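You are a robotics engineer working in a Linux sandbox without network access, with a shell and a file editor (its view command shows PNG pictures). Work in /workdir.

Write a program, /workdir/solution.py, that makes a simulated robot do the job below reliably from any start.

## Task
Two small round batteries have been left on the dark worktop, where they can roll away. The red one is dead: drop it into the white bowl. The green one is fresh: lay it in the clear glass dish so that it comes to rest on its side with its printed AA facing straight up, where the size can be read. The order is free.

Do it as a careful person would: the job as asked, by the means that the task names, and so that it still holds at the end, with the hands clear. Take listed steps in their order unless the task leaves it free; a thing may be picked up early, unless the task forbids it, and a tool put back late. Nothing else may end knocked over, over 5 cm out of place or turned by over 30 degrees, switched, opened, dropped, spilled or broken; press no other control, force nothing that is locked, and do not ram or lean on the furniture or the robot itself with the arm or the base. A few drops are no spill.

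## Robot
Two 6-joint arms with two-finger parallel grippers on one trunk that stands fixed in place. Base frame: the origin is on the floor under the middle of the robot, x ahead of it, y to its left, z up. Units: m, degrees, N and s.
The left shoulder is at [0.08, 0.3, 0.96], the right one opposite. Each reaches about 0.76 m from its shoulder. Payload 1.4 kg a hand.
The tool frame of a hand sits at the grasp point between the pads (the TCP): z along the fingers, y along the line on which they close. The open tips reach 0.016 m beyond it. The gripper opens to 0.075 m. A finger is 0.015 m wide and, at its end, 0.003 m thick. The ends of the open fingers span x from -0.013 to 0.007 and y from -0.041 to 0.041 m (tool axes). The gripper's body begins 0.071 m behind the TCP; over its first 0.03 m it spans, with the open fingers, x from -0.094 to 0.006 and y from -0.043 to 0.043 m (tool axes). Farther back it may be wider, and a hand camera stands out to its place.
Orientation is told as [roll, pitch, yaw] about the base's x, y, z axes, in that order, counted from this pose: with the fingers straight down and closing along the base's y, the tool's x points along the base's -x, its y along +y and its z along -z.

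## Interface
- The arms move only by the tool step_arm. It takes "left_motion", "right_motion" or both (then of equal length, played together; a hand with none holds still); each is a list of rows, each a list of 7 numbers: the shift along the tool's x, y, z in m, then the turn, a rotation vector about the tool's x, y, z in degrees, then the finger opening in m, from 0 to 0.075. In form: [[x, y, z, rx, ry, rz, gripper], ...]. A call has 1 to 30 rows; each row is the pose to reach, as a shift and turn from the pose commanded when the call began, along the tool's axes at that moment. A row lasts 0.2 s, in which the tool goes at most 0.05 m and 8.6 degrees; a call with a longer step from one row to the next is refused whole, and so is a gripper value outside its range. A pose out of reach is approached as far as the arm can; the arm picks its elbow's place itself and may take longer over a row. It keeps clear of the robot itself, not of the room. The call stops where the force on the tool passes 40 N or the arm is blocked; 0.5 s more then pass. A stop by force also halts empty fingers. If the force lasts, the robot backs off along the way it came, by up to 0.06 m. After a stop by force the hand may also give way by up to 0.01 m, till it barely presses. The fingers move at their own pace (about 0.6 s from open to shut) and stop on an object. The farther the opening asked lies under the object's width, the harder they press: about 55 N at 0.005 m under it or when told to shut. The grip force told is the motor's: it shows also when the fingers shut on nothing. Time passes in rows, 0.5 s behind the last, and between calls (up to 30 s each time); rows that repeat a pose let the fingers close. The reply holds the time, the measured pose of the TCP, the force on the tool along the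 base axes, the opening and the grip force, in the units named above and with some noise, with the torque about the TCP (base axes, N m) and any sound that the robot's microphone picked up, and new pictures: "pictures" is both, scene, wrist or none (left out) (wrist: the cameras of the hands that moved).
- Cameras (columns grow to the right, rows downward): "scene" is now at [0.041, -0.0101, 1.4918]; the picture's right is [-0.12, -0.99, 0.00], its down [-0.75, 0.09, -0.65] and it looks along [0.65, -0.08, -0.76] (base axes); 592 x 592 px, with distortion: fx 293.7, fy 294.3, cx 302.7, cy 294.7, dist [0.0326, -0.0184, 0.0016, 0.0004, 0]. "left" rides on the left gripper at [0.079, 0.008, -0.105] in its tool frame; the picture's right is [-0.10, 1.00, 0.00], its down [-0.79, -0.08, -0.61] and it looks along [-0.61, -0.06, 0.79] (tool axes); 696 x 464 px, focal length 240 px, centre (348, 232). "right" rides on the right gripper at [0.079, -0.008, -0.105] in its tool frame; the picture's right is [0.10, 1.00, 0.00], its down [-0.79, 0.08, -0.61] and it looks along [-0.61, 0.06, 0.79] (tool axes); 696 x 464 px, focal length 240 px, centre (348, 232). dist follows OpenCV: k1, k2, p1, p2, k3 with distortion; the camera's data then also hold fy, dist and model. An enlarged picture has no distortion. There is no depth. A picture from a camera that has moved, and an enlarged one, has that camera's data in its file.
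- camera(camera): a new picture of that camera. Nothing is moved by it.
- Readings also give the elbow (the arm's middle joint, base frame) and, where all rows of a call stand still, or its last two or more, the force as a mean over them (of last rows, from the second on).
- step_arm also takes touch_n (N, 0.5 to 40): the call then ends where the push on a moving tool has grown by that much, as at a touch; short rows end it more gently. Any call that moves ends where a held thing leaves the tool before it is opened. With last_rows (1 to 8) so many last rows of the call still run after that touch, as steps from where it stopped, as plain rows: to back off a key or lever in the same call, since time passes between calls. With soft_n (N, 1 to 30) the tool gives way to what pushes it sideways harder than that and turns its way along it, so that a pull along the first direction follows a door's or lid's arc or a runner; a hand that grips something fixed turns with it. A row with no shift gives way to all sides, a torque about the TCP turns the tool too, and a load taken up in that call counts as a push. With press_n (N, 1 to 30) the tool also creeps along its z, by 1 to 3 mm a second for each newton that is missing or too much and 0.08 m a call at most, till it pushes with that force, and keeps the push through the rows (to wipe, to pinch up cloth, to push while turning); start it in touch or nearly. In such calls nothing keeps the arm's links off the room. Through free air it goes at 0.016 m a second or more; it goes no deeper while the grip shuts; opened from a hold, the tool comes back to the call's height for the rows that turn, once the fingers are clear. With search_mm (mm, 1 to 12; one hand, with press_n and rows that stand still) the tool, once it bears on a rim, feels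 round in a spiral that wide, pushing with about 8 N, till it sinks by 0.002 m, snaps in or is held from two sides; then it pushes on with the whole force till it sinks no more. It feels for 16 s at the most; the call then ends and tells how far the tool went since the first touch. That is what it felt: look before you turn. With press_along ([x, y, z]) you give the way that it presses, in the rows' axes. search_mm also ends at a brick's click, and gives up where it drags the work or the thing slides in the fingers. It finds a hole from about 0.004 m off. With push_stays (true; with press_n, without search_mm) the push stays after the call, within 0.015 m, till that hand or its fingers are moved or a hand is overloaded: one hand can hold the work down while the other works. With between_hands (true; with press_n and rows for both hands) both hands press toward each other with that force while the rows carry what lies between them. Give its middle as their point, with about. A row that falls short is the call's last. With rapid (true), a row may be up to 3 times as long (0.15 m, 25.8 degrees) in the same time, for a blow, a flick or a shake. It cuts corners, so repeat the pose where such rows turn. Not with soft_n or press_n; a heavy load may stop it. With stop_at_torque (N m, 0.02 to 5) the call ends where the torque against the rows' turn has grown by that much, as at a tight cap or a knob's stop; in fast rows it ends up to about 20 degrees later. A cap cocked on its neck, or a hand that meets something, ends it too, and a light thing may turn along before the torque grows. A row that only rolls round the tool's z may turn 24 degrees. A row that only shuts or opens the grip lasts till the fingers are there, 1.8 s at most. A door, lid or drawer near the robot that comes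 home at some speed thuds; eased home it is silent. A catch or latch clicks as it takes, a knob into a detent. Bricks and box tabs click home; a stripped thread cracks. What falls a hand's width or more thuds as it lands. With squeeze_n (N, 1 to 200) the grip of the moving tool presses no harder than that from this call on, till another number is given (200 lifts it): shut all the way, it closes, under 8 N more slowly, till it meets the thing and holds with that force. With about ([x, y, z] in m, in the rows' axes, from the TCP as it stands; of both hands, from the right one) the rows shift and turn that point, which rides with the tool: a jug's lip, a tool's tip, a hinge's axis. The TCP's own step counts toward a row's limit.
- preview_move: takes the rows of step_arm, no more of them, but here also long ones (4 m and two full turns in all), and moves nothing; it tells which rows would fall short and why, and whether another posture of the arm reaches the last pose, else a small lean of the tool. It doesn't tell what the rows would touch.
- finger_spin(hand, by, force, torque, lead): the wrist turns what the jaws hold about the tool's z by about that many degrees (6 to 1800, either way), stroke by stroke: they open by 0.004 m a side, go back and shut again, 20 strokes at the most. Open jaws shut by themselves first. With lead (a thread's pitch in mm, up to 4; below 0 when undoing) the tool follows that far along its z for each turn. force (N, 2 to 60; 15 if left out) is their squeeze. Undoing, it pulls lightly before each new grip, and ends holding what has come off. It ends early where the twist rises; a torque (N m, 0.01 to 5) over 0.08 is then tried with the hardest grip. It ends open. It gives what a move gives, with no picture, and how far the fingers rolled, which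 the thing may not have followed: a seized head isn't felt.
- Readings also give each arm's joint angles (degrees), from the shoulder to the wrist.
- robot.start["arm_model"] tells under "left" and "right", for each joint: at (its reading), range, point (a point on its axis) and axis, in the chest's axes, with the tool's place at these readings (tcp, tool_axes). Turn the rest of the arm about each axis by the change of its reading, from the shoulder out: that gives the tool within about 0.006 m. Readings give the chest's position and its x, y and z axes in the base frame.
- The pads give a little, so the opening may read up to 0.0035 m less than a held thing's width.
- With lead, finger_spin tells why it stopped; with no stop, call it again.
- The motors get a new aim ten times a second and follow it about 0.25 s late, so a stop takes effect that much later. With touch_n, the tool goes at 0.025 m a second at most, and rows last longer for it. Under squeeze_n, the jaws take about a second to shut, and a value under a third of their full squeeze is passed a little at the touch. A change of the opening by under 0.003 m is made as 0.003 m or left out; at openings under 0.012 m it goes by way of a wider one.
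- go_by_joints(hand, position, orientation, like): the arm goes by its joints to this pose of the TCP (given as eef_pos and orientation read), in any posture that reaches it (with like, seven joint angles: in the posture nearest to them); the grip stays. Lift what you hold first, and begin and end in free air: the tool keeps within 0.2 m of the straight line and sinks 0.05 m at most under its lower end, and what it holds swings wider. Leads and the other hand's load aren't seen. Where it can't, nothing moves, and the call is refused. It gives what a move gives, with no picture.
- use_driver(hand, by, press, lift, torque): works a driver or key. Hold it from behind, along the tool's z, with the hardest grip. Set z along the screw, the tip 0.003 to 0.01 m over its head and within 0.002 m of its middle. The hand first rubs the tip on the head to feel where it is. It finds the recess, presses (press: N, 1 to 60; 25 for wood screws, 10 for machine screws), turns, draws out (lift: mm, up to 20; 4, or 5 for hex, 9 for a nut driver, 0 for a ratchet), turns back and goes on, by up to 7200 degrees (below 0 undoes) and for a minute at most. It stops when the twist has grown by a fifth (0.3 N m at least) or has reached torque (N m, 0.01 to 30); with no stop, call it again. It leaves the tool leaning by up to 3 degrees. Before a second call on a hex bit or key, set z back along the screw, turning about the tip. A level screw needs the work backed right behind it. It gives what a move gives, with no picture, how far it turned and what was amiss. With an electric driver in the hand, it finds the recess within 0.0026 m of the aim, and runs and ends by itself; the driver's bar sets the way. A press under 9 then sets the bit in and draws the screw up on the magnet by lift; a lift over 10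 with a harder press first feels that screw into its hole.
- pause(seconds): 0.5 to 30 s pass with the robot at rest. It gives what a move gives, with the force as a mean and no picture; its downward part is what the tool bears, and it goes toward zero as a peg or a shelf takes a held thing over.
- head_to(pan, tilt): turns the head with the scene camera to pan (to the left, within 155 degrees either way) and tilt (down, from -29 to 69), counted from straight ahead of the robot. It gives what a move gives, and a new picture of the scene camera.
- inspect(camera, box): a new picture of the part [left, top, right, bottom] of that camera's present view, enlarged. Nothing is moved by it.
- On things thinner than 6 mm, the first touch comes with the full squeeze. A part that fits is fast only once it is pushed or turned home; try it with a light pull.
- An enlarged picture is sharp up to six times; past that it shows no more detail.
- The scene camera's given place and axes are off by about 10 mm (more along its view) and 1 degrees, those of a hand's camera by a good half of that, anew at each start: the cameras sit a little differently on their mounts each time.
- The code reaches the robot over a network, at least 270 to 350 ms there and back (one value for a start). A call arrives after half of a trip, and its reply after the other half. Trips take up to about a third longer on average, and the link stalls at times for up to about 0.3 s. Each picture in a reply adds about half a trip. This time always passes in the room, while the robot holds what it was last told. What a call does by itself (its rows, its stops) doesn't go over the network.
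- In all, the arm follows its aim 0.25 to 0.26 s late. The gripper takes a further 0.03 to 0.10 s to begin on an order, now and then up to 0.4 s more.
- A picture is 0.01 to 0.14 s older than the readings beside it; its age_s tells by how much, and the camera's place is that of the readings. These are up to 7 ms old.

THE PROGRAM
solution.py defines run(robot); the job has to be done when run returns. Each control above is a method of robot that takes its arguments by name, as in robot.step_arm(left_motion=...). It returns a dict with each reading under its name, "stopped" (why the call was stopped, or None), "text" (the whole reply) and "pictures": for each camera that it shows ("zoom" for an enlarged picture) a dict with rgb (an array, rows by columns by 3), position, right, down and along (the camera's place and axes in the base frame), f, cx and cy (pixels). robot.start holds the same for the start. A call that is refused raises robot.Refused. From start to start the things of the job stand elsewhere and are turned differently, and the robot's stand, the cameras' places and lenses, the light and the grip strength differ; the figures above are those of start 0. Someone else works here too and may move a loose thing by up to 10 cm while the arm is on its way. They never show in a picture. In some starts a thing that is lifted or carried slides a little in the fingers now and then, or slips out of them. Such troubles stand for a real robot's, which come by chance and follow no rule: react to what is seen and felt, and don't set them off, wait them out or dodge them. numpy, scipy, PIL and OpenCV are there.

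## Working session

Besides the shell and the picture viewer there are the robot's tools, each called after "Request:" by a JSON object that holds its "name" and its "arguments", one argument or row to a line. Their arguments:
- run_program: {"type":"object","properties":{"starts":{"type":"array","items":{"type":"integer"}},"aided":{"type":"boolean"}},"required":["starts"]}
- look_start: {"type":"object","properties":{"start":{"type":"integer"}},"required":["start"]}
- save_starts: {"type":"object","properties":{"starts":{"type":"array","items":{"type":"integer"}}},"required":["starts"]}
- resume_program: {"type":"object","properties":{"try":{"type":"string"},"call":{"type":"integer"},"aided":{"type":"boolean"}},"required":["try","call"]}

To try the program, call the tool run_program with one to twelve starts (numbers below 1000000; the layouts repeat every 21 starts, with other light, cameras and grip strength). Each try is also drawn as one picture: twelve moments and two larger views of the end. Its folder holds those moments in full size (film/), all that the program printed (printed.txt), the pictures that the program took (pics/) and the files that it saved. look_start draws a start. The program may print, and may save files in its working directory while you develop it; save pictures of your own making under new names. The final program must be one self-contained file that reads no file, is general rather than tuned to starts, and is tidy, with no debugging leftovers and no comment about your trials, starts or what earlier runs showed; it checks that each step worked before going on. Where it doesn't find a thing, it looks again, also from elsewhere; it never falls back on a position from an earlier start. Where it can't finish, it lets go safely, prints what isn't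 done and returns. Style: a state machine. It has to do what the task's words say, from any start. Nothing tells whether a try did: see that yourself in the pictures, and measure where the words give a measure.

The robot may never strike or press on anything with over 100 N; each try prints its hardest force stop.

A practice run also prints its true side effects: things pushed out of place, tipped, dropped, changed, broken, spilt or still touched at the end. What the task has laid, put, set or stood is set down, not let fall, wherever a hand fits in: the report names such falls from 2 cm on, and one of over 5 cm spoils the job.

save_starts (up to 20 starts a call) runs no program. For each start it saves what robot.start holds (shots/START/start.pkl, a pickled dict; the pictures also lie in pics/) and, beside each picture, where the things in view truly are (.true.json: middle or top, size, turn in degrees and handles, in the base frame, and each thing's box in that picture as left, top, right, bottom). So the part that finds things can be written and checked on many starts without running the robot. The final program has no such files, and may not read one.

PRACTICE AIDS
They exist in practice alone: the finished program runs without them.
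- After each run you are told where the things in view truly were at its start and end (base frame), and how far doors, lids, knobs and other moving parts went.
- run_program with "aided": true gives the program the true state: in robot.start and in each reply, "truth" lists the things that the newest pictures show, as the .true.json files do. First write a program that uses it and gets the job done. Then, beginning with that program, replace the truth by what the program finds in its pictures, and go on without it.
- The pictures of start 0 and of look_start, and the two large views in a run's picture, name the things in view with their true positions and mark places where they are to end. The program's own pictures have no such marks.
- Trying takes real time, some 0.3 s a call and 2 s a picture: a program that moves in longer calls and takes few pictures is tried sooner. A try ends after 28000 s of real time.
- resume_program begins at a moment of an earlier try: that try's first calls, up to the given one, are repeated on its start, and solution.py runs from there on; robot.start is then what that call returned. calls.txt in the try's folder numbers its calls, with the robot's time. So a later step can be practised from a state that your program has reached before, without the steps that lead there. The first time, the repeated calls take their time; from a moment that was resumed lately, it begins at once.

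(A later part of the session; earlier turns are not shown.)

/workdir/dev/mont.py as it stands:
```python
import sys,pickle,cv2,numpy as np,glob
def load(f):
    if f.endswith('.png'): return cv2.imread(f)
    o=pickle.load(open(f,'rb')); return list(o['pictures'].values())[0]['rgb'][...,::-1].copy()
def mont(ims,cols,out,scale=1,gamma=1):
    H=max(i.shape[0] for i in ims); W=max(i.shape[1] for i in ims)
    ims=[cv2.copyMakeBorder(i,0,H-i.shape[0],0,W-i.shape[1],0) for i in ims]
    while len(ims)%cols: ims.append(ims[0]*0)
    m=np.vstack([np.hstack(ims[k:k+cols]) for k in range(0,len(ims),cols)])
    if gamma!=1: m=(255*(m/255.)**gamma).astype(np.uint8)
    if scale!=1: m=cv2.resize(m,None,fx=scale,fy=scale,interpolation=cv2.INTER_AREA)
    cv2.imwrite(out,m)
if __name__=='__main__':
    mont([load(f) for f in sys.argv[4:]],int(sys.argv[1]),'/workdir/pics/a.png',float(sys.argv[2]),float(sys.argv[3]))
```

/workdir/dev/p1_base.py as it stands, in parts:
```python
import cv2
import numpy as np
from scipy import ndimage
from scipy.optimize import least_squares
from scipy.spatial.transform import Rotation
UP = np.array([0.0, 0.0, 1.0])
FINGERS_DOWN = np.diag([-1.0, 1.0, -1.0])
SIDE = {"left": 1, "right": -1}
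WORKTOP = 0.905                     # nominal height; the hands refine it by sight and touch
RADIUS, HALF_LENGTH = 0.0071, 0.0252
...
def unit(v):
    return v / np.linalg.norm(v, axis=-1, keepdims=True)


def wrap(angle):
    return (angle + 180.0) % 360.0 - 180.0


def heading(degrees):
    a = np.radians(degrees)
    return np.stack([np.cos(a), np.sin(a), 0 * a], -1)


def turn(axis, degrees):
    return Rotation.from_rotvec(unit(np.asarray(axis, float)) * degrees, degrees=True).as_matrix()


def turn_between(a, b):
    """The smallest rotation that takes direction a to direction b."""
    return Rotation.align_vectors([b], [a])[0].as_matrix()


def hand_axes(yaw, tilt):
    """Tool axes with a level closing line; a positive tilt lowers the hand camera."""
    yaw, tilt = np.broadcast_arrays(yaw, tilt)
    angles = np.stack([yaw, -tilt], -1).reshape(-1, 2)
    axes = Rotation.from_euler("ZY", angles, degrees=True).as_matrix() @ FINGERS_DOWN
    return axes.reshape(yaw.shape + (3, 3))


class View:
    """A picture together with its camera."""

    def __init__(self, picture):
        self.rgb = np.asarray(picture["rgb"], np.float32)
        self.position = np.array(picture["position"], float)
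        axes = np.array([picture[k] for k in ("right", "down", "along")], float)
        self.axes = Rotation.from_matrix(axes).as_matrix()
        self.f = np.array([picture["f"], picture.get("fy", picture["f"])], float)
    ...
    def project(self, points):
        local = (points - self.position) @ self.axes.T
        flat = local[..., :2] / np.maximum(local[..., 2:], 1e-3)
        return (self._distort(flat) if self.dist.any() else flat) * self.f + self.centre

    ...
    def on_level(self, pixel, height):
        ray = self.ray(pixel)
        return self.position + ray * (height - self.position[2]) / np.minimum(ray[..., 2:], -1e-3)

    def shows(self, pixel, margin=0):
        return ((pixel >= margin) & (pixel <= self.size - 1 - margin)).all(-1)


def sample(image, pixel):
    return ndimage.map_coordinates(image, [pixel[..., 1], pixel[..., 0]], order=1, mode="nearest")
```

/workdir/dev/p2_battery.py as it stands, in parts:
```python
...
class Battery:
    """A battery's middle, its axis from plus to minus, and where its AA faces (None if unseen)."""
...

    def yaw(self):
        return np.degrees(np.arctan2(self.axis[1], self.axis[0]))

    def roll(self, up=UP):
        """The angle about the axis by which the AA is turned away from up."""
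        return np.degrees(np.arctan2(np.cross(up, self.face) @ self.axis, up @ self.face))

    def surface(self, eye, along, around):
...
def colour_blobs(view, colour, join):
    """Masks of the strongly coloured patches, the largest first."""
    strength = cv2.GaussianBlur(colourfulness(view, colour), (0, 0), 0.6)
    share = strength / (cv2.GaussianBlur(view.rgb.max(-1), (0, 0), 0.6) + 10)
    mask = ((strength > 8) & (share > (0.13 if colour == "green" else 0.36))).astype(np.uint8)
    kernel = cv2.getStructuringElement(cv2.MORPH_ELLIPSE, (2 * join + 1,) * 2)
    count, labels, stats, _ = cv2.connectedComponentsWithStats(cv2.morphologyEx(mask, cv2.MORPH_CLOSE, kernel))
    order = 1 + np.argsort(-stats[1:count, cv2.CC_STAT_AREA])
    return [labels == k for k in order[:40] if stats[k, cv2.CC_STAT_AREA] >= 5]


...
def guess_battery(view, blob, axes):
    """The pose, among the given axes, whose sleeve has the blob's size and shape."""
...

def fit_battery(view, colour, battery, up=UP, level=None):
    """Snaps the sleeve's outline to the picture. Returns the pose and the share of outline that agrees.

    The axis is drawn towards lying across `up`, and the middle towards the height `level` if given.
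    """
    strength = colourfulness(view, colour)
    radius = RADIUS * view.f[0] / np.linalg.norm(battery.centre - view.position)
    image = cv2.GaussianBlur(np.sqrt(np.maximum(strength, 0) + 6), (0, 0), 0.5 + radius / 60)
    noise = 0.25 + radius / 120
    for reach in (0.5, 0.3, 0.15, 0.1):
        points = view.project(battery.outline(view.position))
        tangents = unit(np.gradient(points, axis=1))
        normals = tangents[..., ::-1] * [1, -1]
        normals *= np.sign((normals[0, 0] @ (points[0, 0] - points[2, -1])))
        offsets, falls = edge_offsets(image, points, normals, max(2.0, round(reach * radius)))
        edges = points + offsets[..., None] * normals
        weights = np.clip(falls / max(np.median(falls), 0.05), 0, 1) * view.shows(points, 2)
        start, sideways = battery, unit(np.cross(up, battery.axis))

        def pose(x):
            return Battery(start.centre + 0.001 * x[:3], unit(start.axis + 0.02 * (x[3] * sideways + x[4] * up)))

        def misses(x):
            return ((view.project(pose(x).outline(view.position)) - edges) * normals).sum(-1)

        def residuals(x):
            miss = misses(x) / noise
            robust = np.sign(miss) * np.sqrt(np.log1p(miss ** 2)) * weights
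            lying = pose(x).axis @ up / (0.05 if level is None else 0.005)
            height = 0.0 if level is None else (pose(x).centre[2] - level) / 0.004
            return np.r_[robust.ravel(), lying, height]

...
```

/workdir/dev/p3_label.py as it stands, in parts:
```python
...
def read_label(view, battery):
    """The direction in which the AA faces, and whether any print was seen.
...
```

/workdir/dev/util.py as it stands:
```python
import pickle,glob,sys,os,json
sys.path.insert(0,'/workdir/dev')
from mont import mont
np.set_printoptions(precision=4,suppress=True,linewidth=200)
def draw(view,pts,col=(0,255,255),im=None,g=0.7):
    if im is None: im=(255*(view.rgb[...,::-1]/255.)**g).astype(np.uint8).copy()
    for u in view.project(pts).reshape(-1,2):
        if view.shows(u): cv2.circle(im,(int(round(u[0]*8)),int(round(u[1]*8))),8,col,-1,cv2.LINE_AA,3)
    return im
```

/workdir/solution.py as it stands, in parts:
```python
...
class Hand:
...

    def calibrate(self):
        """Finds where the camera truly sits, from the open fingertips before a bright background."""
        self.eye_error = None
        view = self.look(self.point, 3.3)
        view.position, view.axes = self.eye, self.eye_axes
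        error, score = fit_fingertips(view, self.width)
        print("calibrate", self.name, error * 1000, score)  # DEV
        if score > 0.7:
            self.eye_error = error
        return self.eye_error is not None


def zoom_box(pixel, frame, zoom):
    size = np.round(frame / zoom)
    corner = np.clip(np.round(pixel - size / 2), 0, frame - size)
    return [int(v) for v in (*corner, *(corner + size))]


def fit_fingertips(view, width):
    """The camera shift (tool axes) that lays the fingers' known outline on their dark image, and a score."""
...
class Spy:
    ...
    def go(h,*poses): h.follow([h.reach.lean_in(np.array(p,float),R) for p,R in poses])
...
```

View /workdir/pics/a.png

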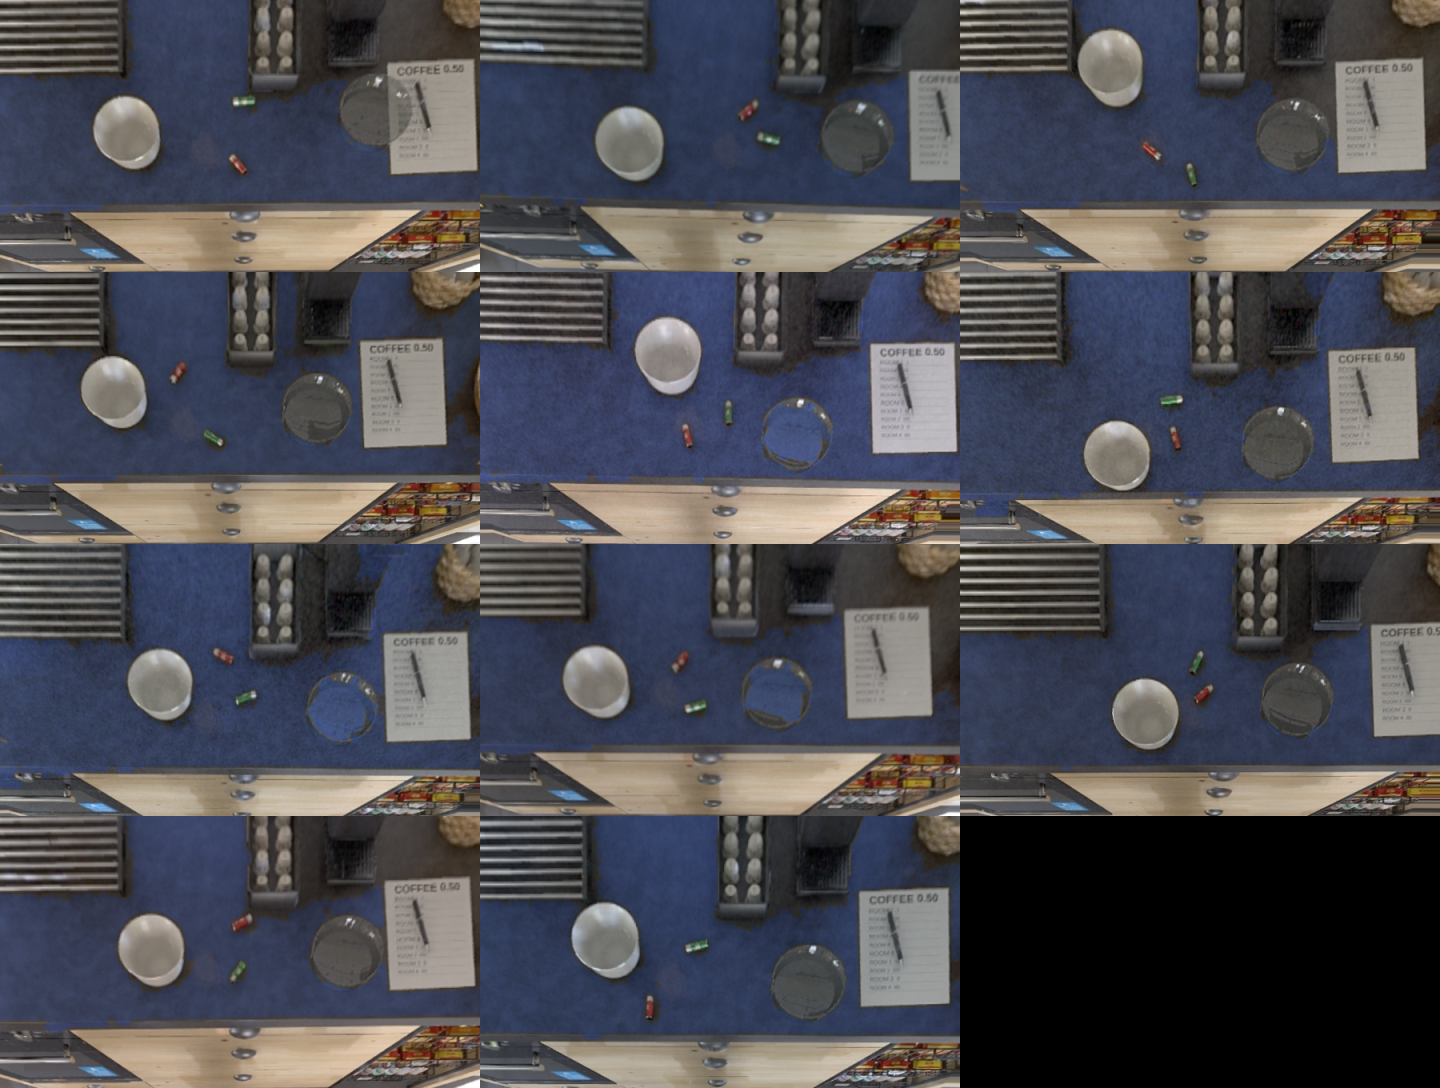

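```bash
cd /workdir; cp -r dev dev_old1
python3 - <<'EOF'
import re
s=open('dev/p1_base.py').read()
s=s.replace('''import cv2
import numpy as np
from scipy import ndimage
''','''"""Drops the red battery into the white bowl and lays the green one in the glass dish with its AA up.

The head camera surveys the worktop and a hand camera guides each grasp. The green battery is held by its
two ends, so that tilting the hand rolls it; where one tilt is not enough, it is set down and taken again.
"""
from collections import namedtuple
from enum import Enum, auto

import cv2
import numpy as np
from scipy import ndimage, stats
''')
s=s.replace('''def turn(axis, degrees):''','''def bearing(v):
    return np.degrees(np.arctan2(v[..., 1], v[..., 0]))


def roll_of(axis, face):
    """The angle about a lying battery's axis by which `face` is turned away from up."""
    return np.degrees(np.arctan2((np.cross(UP, face) * axis).sum(-1), face[..., 2]))


def turn(axis, degrees):''')
s=s.replace('''class View:''','''def yaw_and_tilt(axes):
    yaw = bearing(axes[:, 1]) - 90
    return yaw, np.degrees(np.arctan2(axes[:, 2] @ heading(yaw), -axes[2, 2]))


class View:''')
s=s.replace('''def sample(image, pixel):''','''def zoom_box(pixel, frame, zoom):
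    size = np.round(frame / zoom)
    corner = np.clip(np.round(pixel - size / 2), 0, frame - size)
    return [int(v) for v in (*corner, *(corner + size))]


def sample(image, pixel):''')
open('dev/p1_base.py','w').write(s)

s=open('dev/p2_battery.py').read()
s=s.replace('''    def yaw(self):
        return np.degrees(np.arctan2(self.axis[1], self.axis[0]))

    def roll(self, up=UP):
        """The angle about the axis by which the AA is turned away from up."""
        return np.degrees(np.arctan2(np.cross(up, self.face) @ self.axis, up @ self.face))
''','''    def roll(self):
        return roll_of(self.axis, self.face)

    def spine(self):
        return self.centre + np.linspace(-HALF_LENGTH, HALF_LENGTH, 11)[:, None] * self.axis
''')
s=s.replace("count, labels, stats, _ =","count, labels, sizes, _ =").replace("stats[","sizes[")
s=s.replace("def fit_battery(view, colour, battery, up=UP, level=None):","def fit_battery(view, colour, battery, level=None):")
s=s.replace("The axis is drawn towards lying across `up`, and","The axis is drawn towards lying level, and")
s=s.replace("np.cross(up, battery.axis)","np.cross(UP, battery.axis)").replace("x[4] * up","x[4] * UP").replace("pose(x).axis @ up","pose(x).axis[2]")
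s+='''

def sight_battery(view, colour, near, level=None):
    """The battery in an enlarged picture, or None. `near` is the expected pose, tried if the blobs fail."""
    radius = RADIUS * view.f[0] / np.linalg.norm(near.centre - view.position)
    blobs = [blob for blob in colour_blobs(view, colour, int(radius / 4) + 1)[:3] if blob.sum() > 1.5 * radius ** 2]
    guesses = [guess_battery(view, blob, heading(np.arange(0.0, 180.0, 5.0))) for blob in blobs] + [near]
    for guess in guesses:
        battery, quality = fit_battery(view, colour, guess, level)
        if VERBOSE: print("     fit", colour, np.round(battery.centre * 1000, 1), np.round(bearing(battery.axis), 1), np.round(battery.axis[2], 3), round(quality, 2), guess is near)  # DEV
        if quality > 0.5 and abs(battery.centre[2] - near.centre[2]) < 0.04:
            return battery
    return None
'''
open('dev/p2_battery.py','w').write(s)
EOF
cat > dev/p4_vessel.py <<'EOF'


# ---------------------------------------------------------------- seeing the bowl, the dish and the worktop

CELL = 0.002
AREA = np.stack(np.meshgrid(np.arange(0.18, 0.86, CELL), np.arange(-0.6, 0.6, CELL), indexing="ij"), -1)


def cells(points):
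    index = np.rint((points[..., :2] - AREA[0, 0]) / CELL).astype(int)
    return np.clip(index[..., 0], 0, AREA.shape[0] - 1), np.clip(index[..., 1], 0, AREA.shape[1] - 1)


def disc(radius):
    return cv2.getStructuringElement(cv2.MORPH_ELLIPSE, (2 * round(radius / CELL) + 1,) * 2)


def footprint(points, spare):
    """The cells within `spare` of the points' convex hull."""
    corners = cv2.convexHull(np.int32(np.stack(cells(points)[::-1], -1)))
    return cv2.dilate(cv2.fillConvexPoly(np.zeros(AREA.shape[:2], np.uint8), corners, 1), disc(spare)) > 0


def top_view(view, height):
    """The picture laid on a level plane, and which cells it covers."""
    pixel = view.project(np.dstack([AREA, np.full(AREA.shape[:2], height)])).astype(np.float32)
    image = cv2.GaussianBlur(view.rgb, (0, 0), 0.3)
    return cv2.remap(image, pixel, None, cv2.INTER_LINEAR, borderMode=cv2.BORDER_REPLICATE), view.shows(pixel)


def slopes(image, blur):
    return np.gradient(cv2.GaussianBlur(np.log(image.mean(-1) + 5), (0, 0), blur))


def circle_evidence(view, radius, height):
    """For each cell, how well faint or strong edges line up with a circle around it (0 to 1)."""
    image, seen = top_view(view, height)
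    gx, gy = slopes(image, 0.7)
    scale = seen / (gx * gx + gy * gy + 0.012 ** 2)
    reach = int(radius / CELL) + 5
    x, y = np.mgrid[-reach:reach + 1, -reach:reach + 1] * CELL
    ring = np.exp(-0.5 * ((np.hypot(x, y) - radius) / 0.0015) ** 2)
    twice = 2 * np.arctan2(y, x)
    parts = ((gx * gx - gy * gy, np.cos(twice)), (2 * gx * gy, np.sin(twice)))
    return sum(cv2.filter2D(np.float32(part * scale), -1, np.float32(ring * wave / ring.sum()),
                            borderType=cv2.BORDER_CONSTANT) for part, wave in parts)


class Vessel:
    """A round vessel: its wall as (radius, height) from floor to rim, and the circles that show of it."""

    def __init__(self, name, wall, circles, white, least_score):
        self.name, self.wall, self.circles = name, np.array(wall), circles
        self.white, self.least_score = white, least_score
        self.floor, (self.radius, self.height) = wall[0][1], wall[-1]
        self.centre = None

    def holds(self, point):
        return self.centre is not None and np.linalg.norm(point[:2] - self.centre) < self.radius - RADIUS

    def rim(self, worktop):
        return np.r_[self.centre, worktop + self.height] + self.radius * heading(np.arange(0.0, 360.0, 15.0))

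    def find(self, view, worktop, within=np.inf):
        """The vessel's middle in this picture, no farther than `within` from its last place, or None."""
        score = sum(weight * circle_evidence(view, radius, worktop + height) for radius, height, weight in self.circles)
        image, _ = top_view(view, worktop + self.height)
        pale = cv2.blur(np.float32(image.min(-1) > 1.6 * np.percentile(view.rgb.mean(-1), 25)), (45, 45))
        tinted = cv2.blur(np.float32(np.ptp(image, axis=-1) > 0.4 * image.max(-1) + 4), (45, 45))
        score = score * (1 - tinted) * np.clip(2 * pale if self.white else 3 - 3 * pale, 0, 1)
        if self.centre is not None:
            score = score * (np.linalg.norm(AREA - self.centre, axis=-1) < within)
        best = np.unravel_index(score.argmax(), score.shape)
        if VERBOSE: print("     vessel", self.name, AREA[best], round(score[best], 2), "old", None if self.centre is None else round(score[cells(self.centre)], 2))  # DEV
        return AREA[best] if score[best] > self.least_score else None


def bare_worktop(view, worktop):
    """The largest plain, dark stretch in the picture, and each cell's distance behind its front edge."""
    image, seen = top_view(view, worktop)
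    steep, grey = np.hypot(*slopes(image, 1.5)), cv2.blur(image.mean(-1), (5, 5))
    shade = grey / np.percentile(grey[seen], 35)
    plain = seen & (steep < 3.5 * np.median(steep[np.abs(shade - 1) < 0.2])) & (shade > 0.55) & (shade < 1.8)
    labels = cv2.connectedComponents(cv2.morphologyEx(np.uint8(plain), cv2.MORPH_OPEN, disc(0.008)), connectivity=4)[1]
    bare = labels == 1 + np.bincount(labels.ravel())[1:].argmax()
    columns = np.flatnonzero(bare.any(0))[::5]
    slope, front = stats.siegelslopes(AREA[bare.argmax(0)[columns], 0, 0], AREA[0, columns, 1])
    return bare, AREA[..., 0] - front - slope * AREA[..., 1]
EOF
cat > dev/p5_arm.py <<'EOF'


# ---------------------------------------------------------------- arms, hands and cameras

PINCH = np.array([0.002, 0.0, 0.0118])  # where a battery's axis goes: on the pads, the tips within its girth
WIDE, NARROW = 0.068, 0.036             # openings for a grasp by the ends and across the barrel
FRICTION = np.array([0.15, 0.6, 0.4, 0.55, 0.4, 0.3])   # degrees by which the joints trail their command


class Reach:
    """Closed-form kinematics of an arm: base yaw, three pitch joints, wrist yaw and wrist roll."""

    def __init__(self, model, chest):
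        used = [k for k, axis in enumerate(model["axis"]) if np.linalg.norm(axis) > 0.5]
        axis, point = np.array(model["axis"])[used], np.array(model["point"])[used] + chest
        tcp, tool = np.array(model["tcp"]) + chest, np.array(model["tool_axes"]).T
        self.model = axis, point, np.array(model["at"])[used], tcp, tool
        self.limits = np.array(model["range"])[used]
        self.base = point[0] * [1, 1, 0]
        wrist = point[4] + axis[4] * ((point[5] - point[4]) @ axis[4])
        self.wrist = tool.T @ (wrist - tcp)
        outward = np.cross(axis[1], UP)
        chain = np.array([complex(p[2], (p - self.base) @ outward) for p in (*point[1:4], wrist)])
        self.shoulder, self.links = chain[0], np.abs(np.diff(chain))
        self.signs = np.sign([axis[0][2], 1, 1, 1, axis[4] @ outward, axis[5] @ tool[:, 2]])
        self.zero = np.zeros(6)
        self.zero = np.array(model["at"])[used] - self.joints(tcp, tool)

    def pose(self, joints):
        axis, point, at, position, axes = self.model
        for k in range(5, -1, -1):
            rotation = turn(axis[k], joints[k] - at[k])
            position, axes = point[k] + rotation @ (position - point[k]), rotation @ axes
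        return position, axes

    def plane(self, position, axes):
        """The wrist's place, and the level directions along and across the plane of the arm."""
        wrist = position + axes @ self.wrist - self.base
        outward = unit(wrist * [1, 1, 0])
        return wrist, outward, np.cross(UP, outward)

    def joints(self, position, axes):
        wrist, outward, across = self.plane(position, axes)
        x, y, z = np.moveaxis((axes * across[..., None]).sum(-2), -1, 0)
        last = axes[..., 2, 2] + 1j * (axes[..., 2] * outward).sum(-1)
        last = last / np.abs(last)
        span = wrist[..., 2] + 1j * (wrist * outward).sum(-1) - self.links[2] * last - self.shoulder
        upper, lower = self.links[:2]
        elbow = np.arccos(np.clip((np.abs(span) ** 2 - upper ** 2 - lower ** 2) / (2 * upper * lower), -1, 1))
        shoulder = np.angle(span / (upper + lower * np.exp(1j * elbow)))
        angles = [np.arctan2(outward[..., 1], outward[..., 0]), shoulder, elbow,
                  np.angle(last * np.exp(-1j * (shoulder + elbow))), np.arcsin(np.clip(z, -1, 1)), np.arctan2(x, y)]
        return np.degrees(np.stack(angles, -1)) * self.signs + self.zero

    def margin(self, point, axes):
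        """Degrees to the nearest joint limit with PINCH at the point; a nearly straight elbow counts as one."""
        joints = self.joints(point - axes @ PINCH, axes)
        to_limits = np.minimum(joints - self.limits[:, 0], self.limits[:, 1] - joints).min(-1)
        return np.minimum(to_limits, joints[..., 2] - self.zero[2] - 10)

    def lean_in(self, point, axes, spare=3.5):
        """The tool pose with PINCH at the point, leaned in the arm's plane no more than reaching it takes."""
        leans = np.outer(np.arange(0, 60, 0.5), [1, -1]).ravel()
        leaned = Rotation.from_rotvec(np.outer(leans, -self.plane(point, axes)[2]), degrees=True).as_matrix() @ axes
        margins = self.margin(point, leaned)
        axes = leaned[np.argmax(margins >= min(spare, margins.max()))]
        return point - axes @ PINCH, axes

    def off_radial(self, point, yaw):
        return wrap(yaw - bearing(point - self.base))


class Hand:
    """One arm with its gripper and camera. Points are places for PINCH; poses are those of the tool."""

    def __init__(self, robot, name):
        self.robot, self.name = robot, name
        self.reach = Reach(robot.start["arm_model"][name], np.array(robot.start["chest position"]))
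        self.read(robot.start)
        self.aim = self.position, self.axes     # the pose last commanded
        self.play = np.zeros(6)                 # how far each joint's command has taken up its friction, -1 to 1
        self.opening = WIDE
        self.camera = View(robot.start["pictures"][name])
        self.camera.position = self.axes.T @ (self.camera.position - self.position)
        self.camera.axes = self.camera.axes @ self.axes
        self.camera_error = np.zeros(3)

    def read(self, reply):
        self.position = np.array(reply[self.name + "_eef_pos"])
        angles = reply[self.name + "_orientation"]
        self.axes = Rotation.from_euler("xyz", angles, degrees=True).as_matrix() @ FINGERS_DOWN
        self.width = reply[self.name + "_grip_width"]

    @property
    def point(self):
        return self.position + self.axes @ PINCH

    def lag(self):
        return self.reach.joints(*self.aim) - self.reach.joints(self.position, self.axes)

    def send(self, poses, **options):
        """Plays poses as rows. Returns False if the arm was stopped or fell short."""
        for first in range(0, len(poses), 30):
            chunk, (origin, frame) = poses[first:first + 30], self.aim
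            rows = [[*(frame.T @ (position - origin)).tolist(),
                     *Rotation.from_matrix(frame.T @ axes).as_rotvec(degrees=True).tolist(), float(self.opening)]
                    for position, axes in chunk]
            reply = self.robot.step_arm(**{self.name + "_motion": rows}, **options)
            self.read(reply)
            if reply["stopped"] or "out of reach" in reply["text"]:
                self.aim, self.play = (self.position, self.axes), np.zeros(6)
                print("STOP", reply["stopped"], [l for l in reply["text"].splitlines() if "reach" in l])  # DEV
                return False
            for change in np.diff([self.reach.joints(*pose) for pose in [self.aim, *chunk]], axis=0):
                self.play = np.clip(self.play + change / FRICTION, -1, 1)
            self.aim = chunk[-1]
        if VERBOSE: print("   ", self.name[0], reply["t"], len(poses), np.round(self.point * 1000, 1), "q", np.round(self.reach.joints(self.position, self.axes), 2), "lag", np.round(self.lag(), 2), "play", np.round(self.play, 1), reply[self.name + "_contact_force"], self.width)  # DEV
        return True

    def follow(self, poses, stride=0.03):
        """Goes through poses in rows of at most `stride` metres."""
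        rows, (start, start_axes) = [], self.aim
        for position, axes in poses:
            twist = Rotation.from_matrix(axes @ start_axes.T).as_rotvec(degrees=True)
            count = int(max(np.linalg.norm(position - start) / stride, np.linalg.norm(twist) / 6.5)) + 1
            for share in np.arange(1, count + 1) / count:
                rows.append((start + share * (position - start),
                             Rotation.from_rotvec(share * twist, degrees=True).as_matrix() @ start_axes))
            start, start_axes = position, axes
        return self.send(rows + rows[-1:])

    def shift_joints(self, change):
        joints = self.reach.joints(*self.aim)
        (before, axes_before), (after, axes_after) = self.reach.pose(joints), self.reach.pose(joints + change)
        return self.follow([(self.aim[0] + after - before, axes_after @ axes_before.T @ self.aim[1])], stride=0.01)

    def step_to(self, point, axes):
        """A short move from where the hand has truly got to, with the joints' friction made up for."""
        change = self.reach.joints(*self.reach.lean_in(point, axes, 2.0)) - self.reach.joints(self.position, self.axes)
        return self.shift_joints(change + (np.abs(change) > 0.05) * (np.sign(change) - self.play) * FRICTION)

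    def settle(self, point, axes, tolerance, tries):
        """Brings the readings to the point. Returns False if the arm was stopped."""
        for _ in range(tries):
            if not self.step_to(point, axes):
                return False
            if np.linalg.norm(point - self.point) < tolerance:
                break
        return True

    def relax(self, lag):
        """Takes the strain off the joints, so that friction holds them still; `lag` is that of free motion."""
        return self.shift_joints(lag - self.play * FRICTION - self.lag())

    def rise(self, height):
        point, axes = self.aim[0] + self.aim[1] @ PINCH, self.aim[1]
        lifts = np.arange(0.01, height - point[2] + 0.01, 0.01)
        return not len(lifts) or self.follow([self.reach.lean_in(point + lift * UP, axes, 2.0) for lift in lifts])

    def grip(self, opening, **options):
        self.opening = opening
        return self.send([self.aim] * 4, **options)

    def look(self, point=None):
        """The camera's whole picture, or the part around a point."""
        if point is None:
            picture = self.robot.camera(camera=self.name)["pictures"][self.name]
        else:
            pixel = self.camera.project(self.axes.T @ (point - self.position) - self.camera_error)
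            picture = self.robot.inspect(camera=self.name, box=zoom_box(pixel, self.camera.size, 3))["pictures"]["zoom"]
        view = View(picture)
        self.axes = view.axes.T @ self.camera.axes
        self.position = view.position - self.axes @ self.camera.position
        view.position = view.position + self.axes @ self.camera_error
        return view

    def sight_fingertips(self):
        """How far the camera sits from its stated place, judged by the open fingertips, and a score."""
        view = self.look(self.point)
        view.position, view.axes = self.camera.position, self.camera.axes
        return fit_fingertips(view, self.width)


def fit_fingertips(view, width):
    """The camera shift (tool axes) that lays the fingers' known outline on their dark image, and a score."""
    depth = np.array([0.002, 0.004, 0.007, 0.01, 0.014, 0.018, 0.022])
    back = np.stack([0.007 + 0 * depth, 0.0028 + 0.185 * depth, 0.016 - depth], -1)
    depth = np.array([0.011, 0.009, 0.007, 0.005, 0.003])
    pad = np.stack([-0.003 - 0.93 * depth, 0 * depth, 0.016 - depth], -1)
    tip = np.array([[0.007, y, 0.016] for y in (0.0012, 0.0015, 0.0018, 0.0021)])
    points, normals = [], []
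    for side in (1, -1):
        middle = view.project(np.array([0.004, side * (width / 2 + 0.001), 0.006]))
        for edge in (back, pad, tip):
            edge = (edge + [0, width / 2, 0]) * [1, side, 1]
            pixel = view.project(edge)
            normal = unit(pixel[-1] - pixel[0])[::-1] * [1, -1]
            points.append(edge)
            normals.append(np.tile(normal * np.sign(normal @ (pixel.mean(0) - middle)), (len(edge), 1)))
    points, normals = np.vstack(points), np.vstack(normals)
    best = np.zeros(3)
    for step, count, blur in ((0.0011, 19, 2.3), (0.0002, 10, 1.1)):
        rows, columns = slopes(view.rgb, blur)
        shifts = best + step * (np.indices((2 * count + 1,) * 3).reshape(3, -1).T - count)
        pixel = view.project(points - shifts[:, None])
        rise = sample(columns, pixel) * normals[:, 0] + sample(rows, pixel) * normals[:, 1]
        scores = (rise / (np.abs(rise) + 0.04 / blur)).mean(-1)
        best = shifts[scores.argmax()]
    return best, float(scores.max())


class Head:
    """The scene camera, shifted so that it agrees with the hands' readings."""

    def __init__(self, robot):
        self.robot, self.shift, self.whole = robot, np.zeros(3), None

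    def view(self, picture):
        view = View(picture)
        view.position = view.position + self.shift
        return view

    def turn(self, pan, tilt):
        self.whole = self.view(self.robot.head_to(pan=pan, tilt=tilt)["pictures"]["scene"])
        return self.whole

    def look(self, point=None):
        if point is None:
            self.whole = self.view(self.robot.camera(camera="scene")["pictures"]["scene"])
            return self.whole
        box = zoom_box(self.whole.project(point), self.whole.size, 6)
        return self.view(self.robot.inspect(camera="scene", box=box)["pictures"]["zoom"])
EOF
cat > dev/p6_plan.py <<'EOF'


# ---------------------------------------------------------------- what stands where

class Scene:
    """The worktop and the things on it, in the frame of the hands' readings."""

    def __init__(self):
        self.worktop = WORKTOP
        self.vessels = {
            "red": Vessel("white bowl", [(0.032, 0.007), (0.055, 0.025), (0.07, 0.063)],
                          [(0.071, 0.063, 1.0)], True, 0.55),
            "green": Vessel("glass dish", [(0.07, 0.005), (0.08, 0.046)],
                            [(0.082, 0.046, 0.6), (0.073, 0.005, 0.4)], False, 0.36)}
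        self.batteries = {"red": None, "green": None}
        self.clutter = self.inland = None

    def floor(self, point):
        """The height above the worktop of what a battery lies on at this point."""
        return max([vessel.floor for vessel in self.vessels.values() if vessel.holds(point)], default=0.0)

    def level(self, point):
        return self.worktop + self.floor(point) + RADIUS

    def map_clutter(self, view, bare):
        """Whatever is neither bare worktop nor one of the job's things counts as clutter."""
        known = bare | (self.inland < 0.01)
        for vessel in self.vessels.values():
            rim = vessel.rim(self.worktop)
            known |= footprint(np.vstack([rim, view.on_level(view.project(rim), self.worktop)]), 0.014)
        for battery in filter(None, self.batteries.values()):
            known |= footprint(view.on_level(view.project(battery.spine()), self.worktop), 0.02)
        self.clutter = cv2.morphologyEx(np.uint8(~known), cv2.MORPH_OPEN, disc(0.006)) > 0

    def heights(self, colour):
        """How high each cell stands in the way of handling this battery; -1 where nothing does."""
        heights = np.where(self.clutter, 0.04, -1.0)
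        for other, battery in self.batteries.items():
            if other != colour and battery:
                heights[footprint(battery.spine(), RADIUS)] = self.floor(battery.centre) + 2 * RADIUS
        for vessel in self.vessels.values():
            radius = np.linalg.norm(AREA - vessel.centre, axis=-1)
            wall = (radius > vessel.wall[0, 0]) & (radius < vessel.radius + 0.004)
            heights[wall] = np.interp(radius[wall] + 0.002, *vessel.wall.T)
        return np.float32(heights)


# ---------------------------------------------------------------- choosing grasps, places and paths

TOLERANCE = 7.0                         # degrees by which the AA may face away from straight up
YAW_STEP, ROLL_STEP = 15.0, 2.5
YAWS, ROLLS = np.arange(0.0, 360.0, YAW_STEP), np.arange(0.0, 360.0, ROLL_STEP)
TILTS = np.arange(-22.5, 45.1, ROLL_STEP)
MARGINS = {0.002: 6.0, 0.008: 1.5, 0.016: 0.4}      # the cost of passing closer; one more grasp costs 1

Grasp = namedtuple("Grasp", "hand turn tilt opening")
Place = namedtuple("Place", "point axes")


def hand_shape(opening):
    """Points on the fingers, the gripper's body and the camera: tool axes, from PINCH."""
    points = [[x, y, -0.071] for x in np.linspace(-0.094, 0.006, 7) for y in (-0.043, 0.0, 0.043)]
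    points += [[x, y, -0.095] for x in np.linspace(0.02, 0.1, 7) for y in (-0.02, 0.02)]
    for depth in (0.0, 0.008, 0.017, 0.028, 0.04, 0.054, 0.07):
        outer = opening / 2 + 0.003 + 0.185 * depth + 2.6 * depth ** 2
        points += [[x, side * y, 0.016 - depth] for side in (1, -1) for y in (opening / 2, outer)
                   for x in np.linspace(0.007, -0.003 - 0.93 * depth, 2 + int(depth / 0.018))]
    return np.array(points) - PINCH


def step_index(angle, step):
    return np.rint(angle / step).astype(int) % round(360 / step)


class Planner:
    """Weighs the ways to get one battery to its goal, with stops to set it down and grasp it anew."""

    def __init__(self, scene, hands, colour):
        self.scene, self.hands, self.colour = scene, hands, colour
        heights = scene.heights(colour)
        self.walls = {margin: cv2.dilate(heights, disc(margin)) + margin for margin in MARGINS}
        self.spots, spot_costs, self.goals = self.find_spots(heights)
        self.stances = {}
        for hand in hands:
            spot, yaw, tilt = (grid.ravel() for grid in np.meshgrid(np.arange(len(self.spots)), YAWS, TILTS))
            costs = self.stance_costs(hand, self.spots[spot], yaw, tilt, WIDE) + spot_costs[spot]
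            usable = costs < 3
            self.stances[hand] = spot[usable], yaw[usable], tilt[usable], costs[usable]
        self.values = self.costs_to_go()

    def find_spots(self, heights):
        """Where the battery may be let go: points, their costs, and which of them are its goal."""
        scene, spots = self.scene, []
        goal = scene.vessels[self.colour]
        middle = np.r_[goal.centre, scene.level(goal.centre)]
        if self.colour == "red":
            spots += [(middle + drop * UP, 200 * drop ** 2, True) for drop in (0.012, 0.025, 0.04, 0.055)]
        else:
            spots += [(middle, 0.0, True)] + [(middle + 0.02 * heading(a), 0.15, True) for a in range(0, 360, 60)]
        room = np.minimum(ndimage.distance_transform_edt(heights < 0) * CELL, scene.inland - 0.02)
        for place in AREA[::20, ::20].reshape(-1, 2):
            point = np.r_[place, scene.worktop + RADIUS]
            handy = min(np.linalg.norm(place - hand.reach.base[:2]) for hand in self.hands) < 0.5
            if handy and abs(place[1]) < 0.3 and room[cells(point)] > 0.05 and not scene.floor(point):
                spots.append((point, 0.1 + 10 * max(0.0, 0.08 - room[cells(point)]), False))
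        return tuple(np.array(column) for column in zip(*spots))

    def overlaps(self, points, margin):
        return points[..., 2] - self.scene.worktop < self.walls[margin][cells(points)]

    def stance_costs(self, hand, points, yaws, tilts, opening):
        """How awkward it is to hold the hand so: near joint limits, near things, or steeply turned."""
        axes = hand_axes(yaws, tilts)
        spare = np.minimum(hand.reach.margin(points, axes), hand.reach.margin(points + 0.012 * UP, axes))
        sideways = hand.reach.off_radial(points, yaws)
        costs = np.maximum(0, 8 - spare) / 10 + 0.2 * (sideways / 90) ** 2 + 0.25 * ((tilts - 15) / 30) ** 4
        costs[(spare < 3) | (np.abs(sideways) > 105)] = np.inf
        usable = np.isfinite(costs)
        shape = points[usable, None] + hand_shape(opening) @ axes[usable].transpose(0, 2, 1)
        for margin, cost in MARGINS.items():
            touching = self.overlaps(shape, margin).sum(-1)
            costs[usable] += cost * np.where(touching, 1 + 0.05 * touching, 0)
        return costs

    def costs_to_go(self):
        """For each spot, battery yaw and roll: the cost of finishing from there with grasps by the ends."""
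        values = np.full((len(self.spots), len(YAWS), len(ROLLS)), np.inf)
        miss = np.abs(wrap(ROLLS)) / TOLERANCE * (self.colour == "green")
        values[self.goals] = np.where(miss < 0.8, 1.5 * miss ** 2, np.inf)
        for _ in range(6):
            for spot, yaw, tilt, cost in self.stances.values():
                for sense in (1, -1):
                    lying = spot[:, None], step_index(yaw + 90 * sense, YAW_STEP)[:, None]
                    rolls = step_index(ROLLS - sense * tilt[:, None], ROLL_STEP)
                    holding = (cost[:, None] + values[(*lying, rolls)]).min(0, initial=np.inf)
                    np.minimum.at(values, (*lying, rolls), 1 + cost[:, None] + holding)
        return values

    def best_place(self, hand, held, start):
        """The cheapest way to put down a battery that sits in the hand as `held`, and its cost."""
        spot, yaw, tilt, cost = self.stances[hand]
        if not len(spot):
            return None, np.inf
        axes = hand_axes(yaw, tilt)
        axis, face = axes @ held.axis, axes @ held.face
        dropped = self.goals[spot] & (self.colour == "red")
        cost = (cost + np.where(dropped, 0, (axis[:, 2] / 0.08) ** 2)
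                + 0.5 * np.linalg.norm(self.spots[spot] - start, axis=-1)
                + self.values[spot, step_index(bearing(axis), YAW_STEP), step_index(roll_of(axis, face), ROLL_STEP)])
        best = cost.argmin()
        return Place(self.spots[spot[best]], axes[best]), cost[best]

    def best_grasp(self, battery, failed):
        """The grasp that leads to the goal at least cost, or None; those like the failed ones cost more."""
        best, least = None, 14.0
        points = np.tile(battery.centre, (len(TILTS), 1))
        for hand in self.hands:
            for swing, opening in ((90, WIDE), (-90, WIDE), (0, NARROW), (180, NARROW)):
                yaws = np.full(len(TILTS), bearing(battery.axis) + swing)
                costs = self.stance_costs(hand, points, yaws, TILTS, opening)
                for tilt, axes, cost in zip(TILTS, hand_axes(yaws, TILTS), costs):
                    sight_line = battery.centre + np.outer(np.linspace(0.2, 1, 25), axes @ (hand.camera.position - PINCH))
                    cost += 0.6 * self.overlaps(sight_line, 0.002).any()
                    cost += sum(old.hand is hand and old.turn == swing and abs(old.tilt - tilt) < 10 for old in failed)
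                    if cost < least:
                        held = Battery(PINCH, axes.T @ battery.axis, axes.T @ battery.face)
                        cost += self.best_place(hand, held, battery.centre)[1]
                        if cost < least:
                            best, least = Grasp(hand, swing, tilt, opening), cost
        if VERBOSE: print("  grasp", best and (best.hand.name, *best[1:]), round(least, 2), len(self.spots))  # DEV
        return best

    def path(self, hand, point, axes, lowest, load=np.zeros((0, 3))):
        """Poses from where the hand is to above the point, each as low as clears all things and `lowest`."""
        start, (yaw, tilt), (end_yaw, end_tilt) = hand.point, yaw_and_tilt(hand.axes), yaw_and_tilt(axes)
        swing = (hand.reach.off_radial(point, end_yaw) - hand.reach.off_radial(start, yaw)
                 + bearing(point - hand.reach.base) - bearing(start - hand.reach.base))
        count = int(max(np.linalg.norm((point - start)[:2]) / 0.018, abs(swing) / 5, abs(end_tilt - tilt) / 5)) + 2
        shares = np.linspace(0, 1, count)
        places = (start + np.outer(shares, point - start)) * [1, 1, 0]
        turns = hand_axes(yaw + shares * swing, tilt + shares * (end_tilt - tilt))
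        shape = np.vstack([hand_shape(max(hand.width, 0.02)), load])
        heights = np.maximum(self.scene.worktop + lowest, start[2] - 0.02 * np.arange(count))
        for k in range(count):
            for _ in range(20):
                place = places[k] + heights[k] * UP
                body = place + shape @ hand.reach.lean_in(place, turns[k])[1].T
                if not self.overlaps(body, 0.016).any() and body[:, 2].min() > self.scene.worktop + 0.016:
                    break
                heights[k] += 0.006
        heights = ndimage.maximum_filter1d(heights, 3)
        return [hand.reach.lean_in(place + height * UP, turned) for place, height, turned in zip(places, heights, turns)]
EOF
cat > dev/p7_job.py <<'EOF'


# ---------------------------------------------------------------- the job

HEAD_POSES = ((0, 52), (15, 48), (-15, 48), (0, 60))
CALIBRATION_POSES = ((10, 75), (-10, 80), (28, 80), (0, 90), (-25, 70))    # inward yaw and tilt of the hand
LOOKOUTS = ((0.46, 0.3), (0.46, 0.1), (0.54, 0.2))                          # ahead and to the hand's own side
MOST_PLANS = 30


class State(Enum):
    PREPARE = auto()
    SURVEY = auto()
    SEARCH = auto()
    PLAN = auto()
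    APPROACH = auto()
    GRASP = auto()
    CARRY = auto()
    RELEASE = auto()
    WITHDRAW = auto()
    FINISH = auto()
    END = auto()


class Job:
    """The state machine: each state is the method of that name and returns the next state."""

    def __init__(self, robot):
        self.robot, self.head, self.scene = robot, Head(robot), Scene()
        self.hands = [Hand(robot, name) for name in SIDE]
        self.head_poses = list(HEAD_POSES)
        self.surveyed = {}          # the batteries as the head last saw them
        self.legible = False        # whether the green one's print was read, not just presumed
        self.cross_check = None     # a colour and its sighting by a hand, to be compared with the head's
        self.failed = []            # grasps that came to nothing
        self.plans = self.searches = self.cross_checks = 0
        self.colour = self.planner = self.chosen = self.hand = self.held = self.place = None
        self.slant = 0.0            # how far from level the readings put a battery that lies level

    def run(self):
        state = State.PREPARE
        while state is not State.END:
            if VERBOSE: print("==", state.name, self.colour); report(self)  # DEV
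            state = getattr(self, state.name.lower())()

    # ------------------------------------------------------------ states

    def prepare(self):
        for hand in self.hands:
            hand.rise(WORKTOP + 0.13)
            self.calibrate(hand)
            self.park(hand)
        return State.SURVEY

    def survey(self):
        scene = self.scene
        view = self.head.turn(*self.head_poses[0])
        bare, scene.inland = bare_worktop(view, scene.worktop)
        for vessel in scene.vessels.values():
            vessel.centre = vessel.find(view, scene.worktop)
        earlier = self.surveyed
        self.surveyed = {colour: self.find_battery(self.head, view, colour) for colour in scene.batteries}
        if self.cross_check and self.align_head(view, earlier):
            return State.SURVEY
        scene.batteries = dict(self.surveyed)
        if any(vessel.centre is None for vessel in scene.vessels.values()):
            return State.SEARCH
        scene.map_clutter(view, bare)
        return State.PLAN if all(scene.batteries.values()) else State.SEARCH

    def search(self):
        """Looks for what the head missed: with the hands' cameras from above, then with the head turned."""
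        self.searches += 1
        batteries = self.scene.batteries
        located = all(vessel.centre is not None for vessel in self.scene.vessels.values())
        for hand in self.hands if located else ():
            for ahead, aside in LOOKOUTS:
                if not all(batteries.values()):
                    point = np.array([ahead, SIDE[hand.name] * aside, self.scene.worktop + 0.16])
                    hand.follow([hand.reach.lean_in(point, hand_axes(bearing(point - hand.reach.base), 10))])
                    view = hand.look()
                    for colour in batteries:
                        batteries[colour] = batteries[colour] or self.find_battery(hand, view, colour)
            self.park(hand)
        if located and all(batteries.values()):
            return State.PLAN
        self.head_poses.append(self.head_poses.pop(0))
        if self.searches < len(HEAD_POSES):
            return State.SURVEY
        return State.PLAN if located else State.FINISH

    def plan(self):
        self.plans += 1
        for colour, battery in self.scene.batteries.items():
            if battery and not self.done(colour) and self.plans <= MOST_PLANS:
                self.colour, self.planner = colour, Planner(self.scene, self.hands, colour)
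                self.chosen = self.planner.best_grasp(battery, self.failed)
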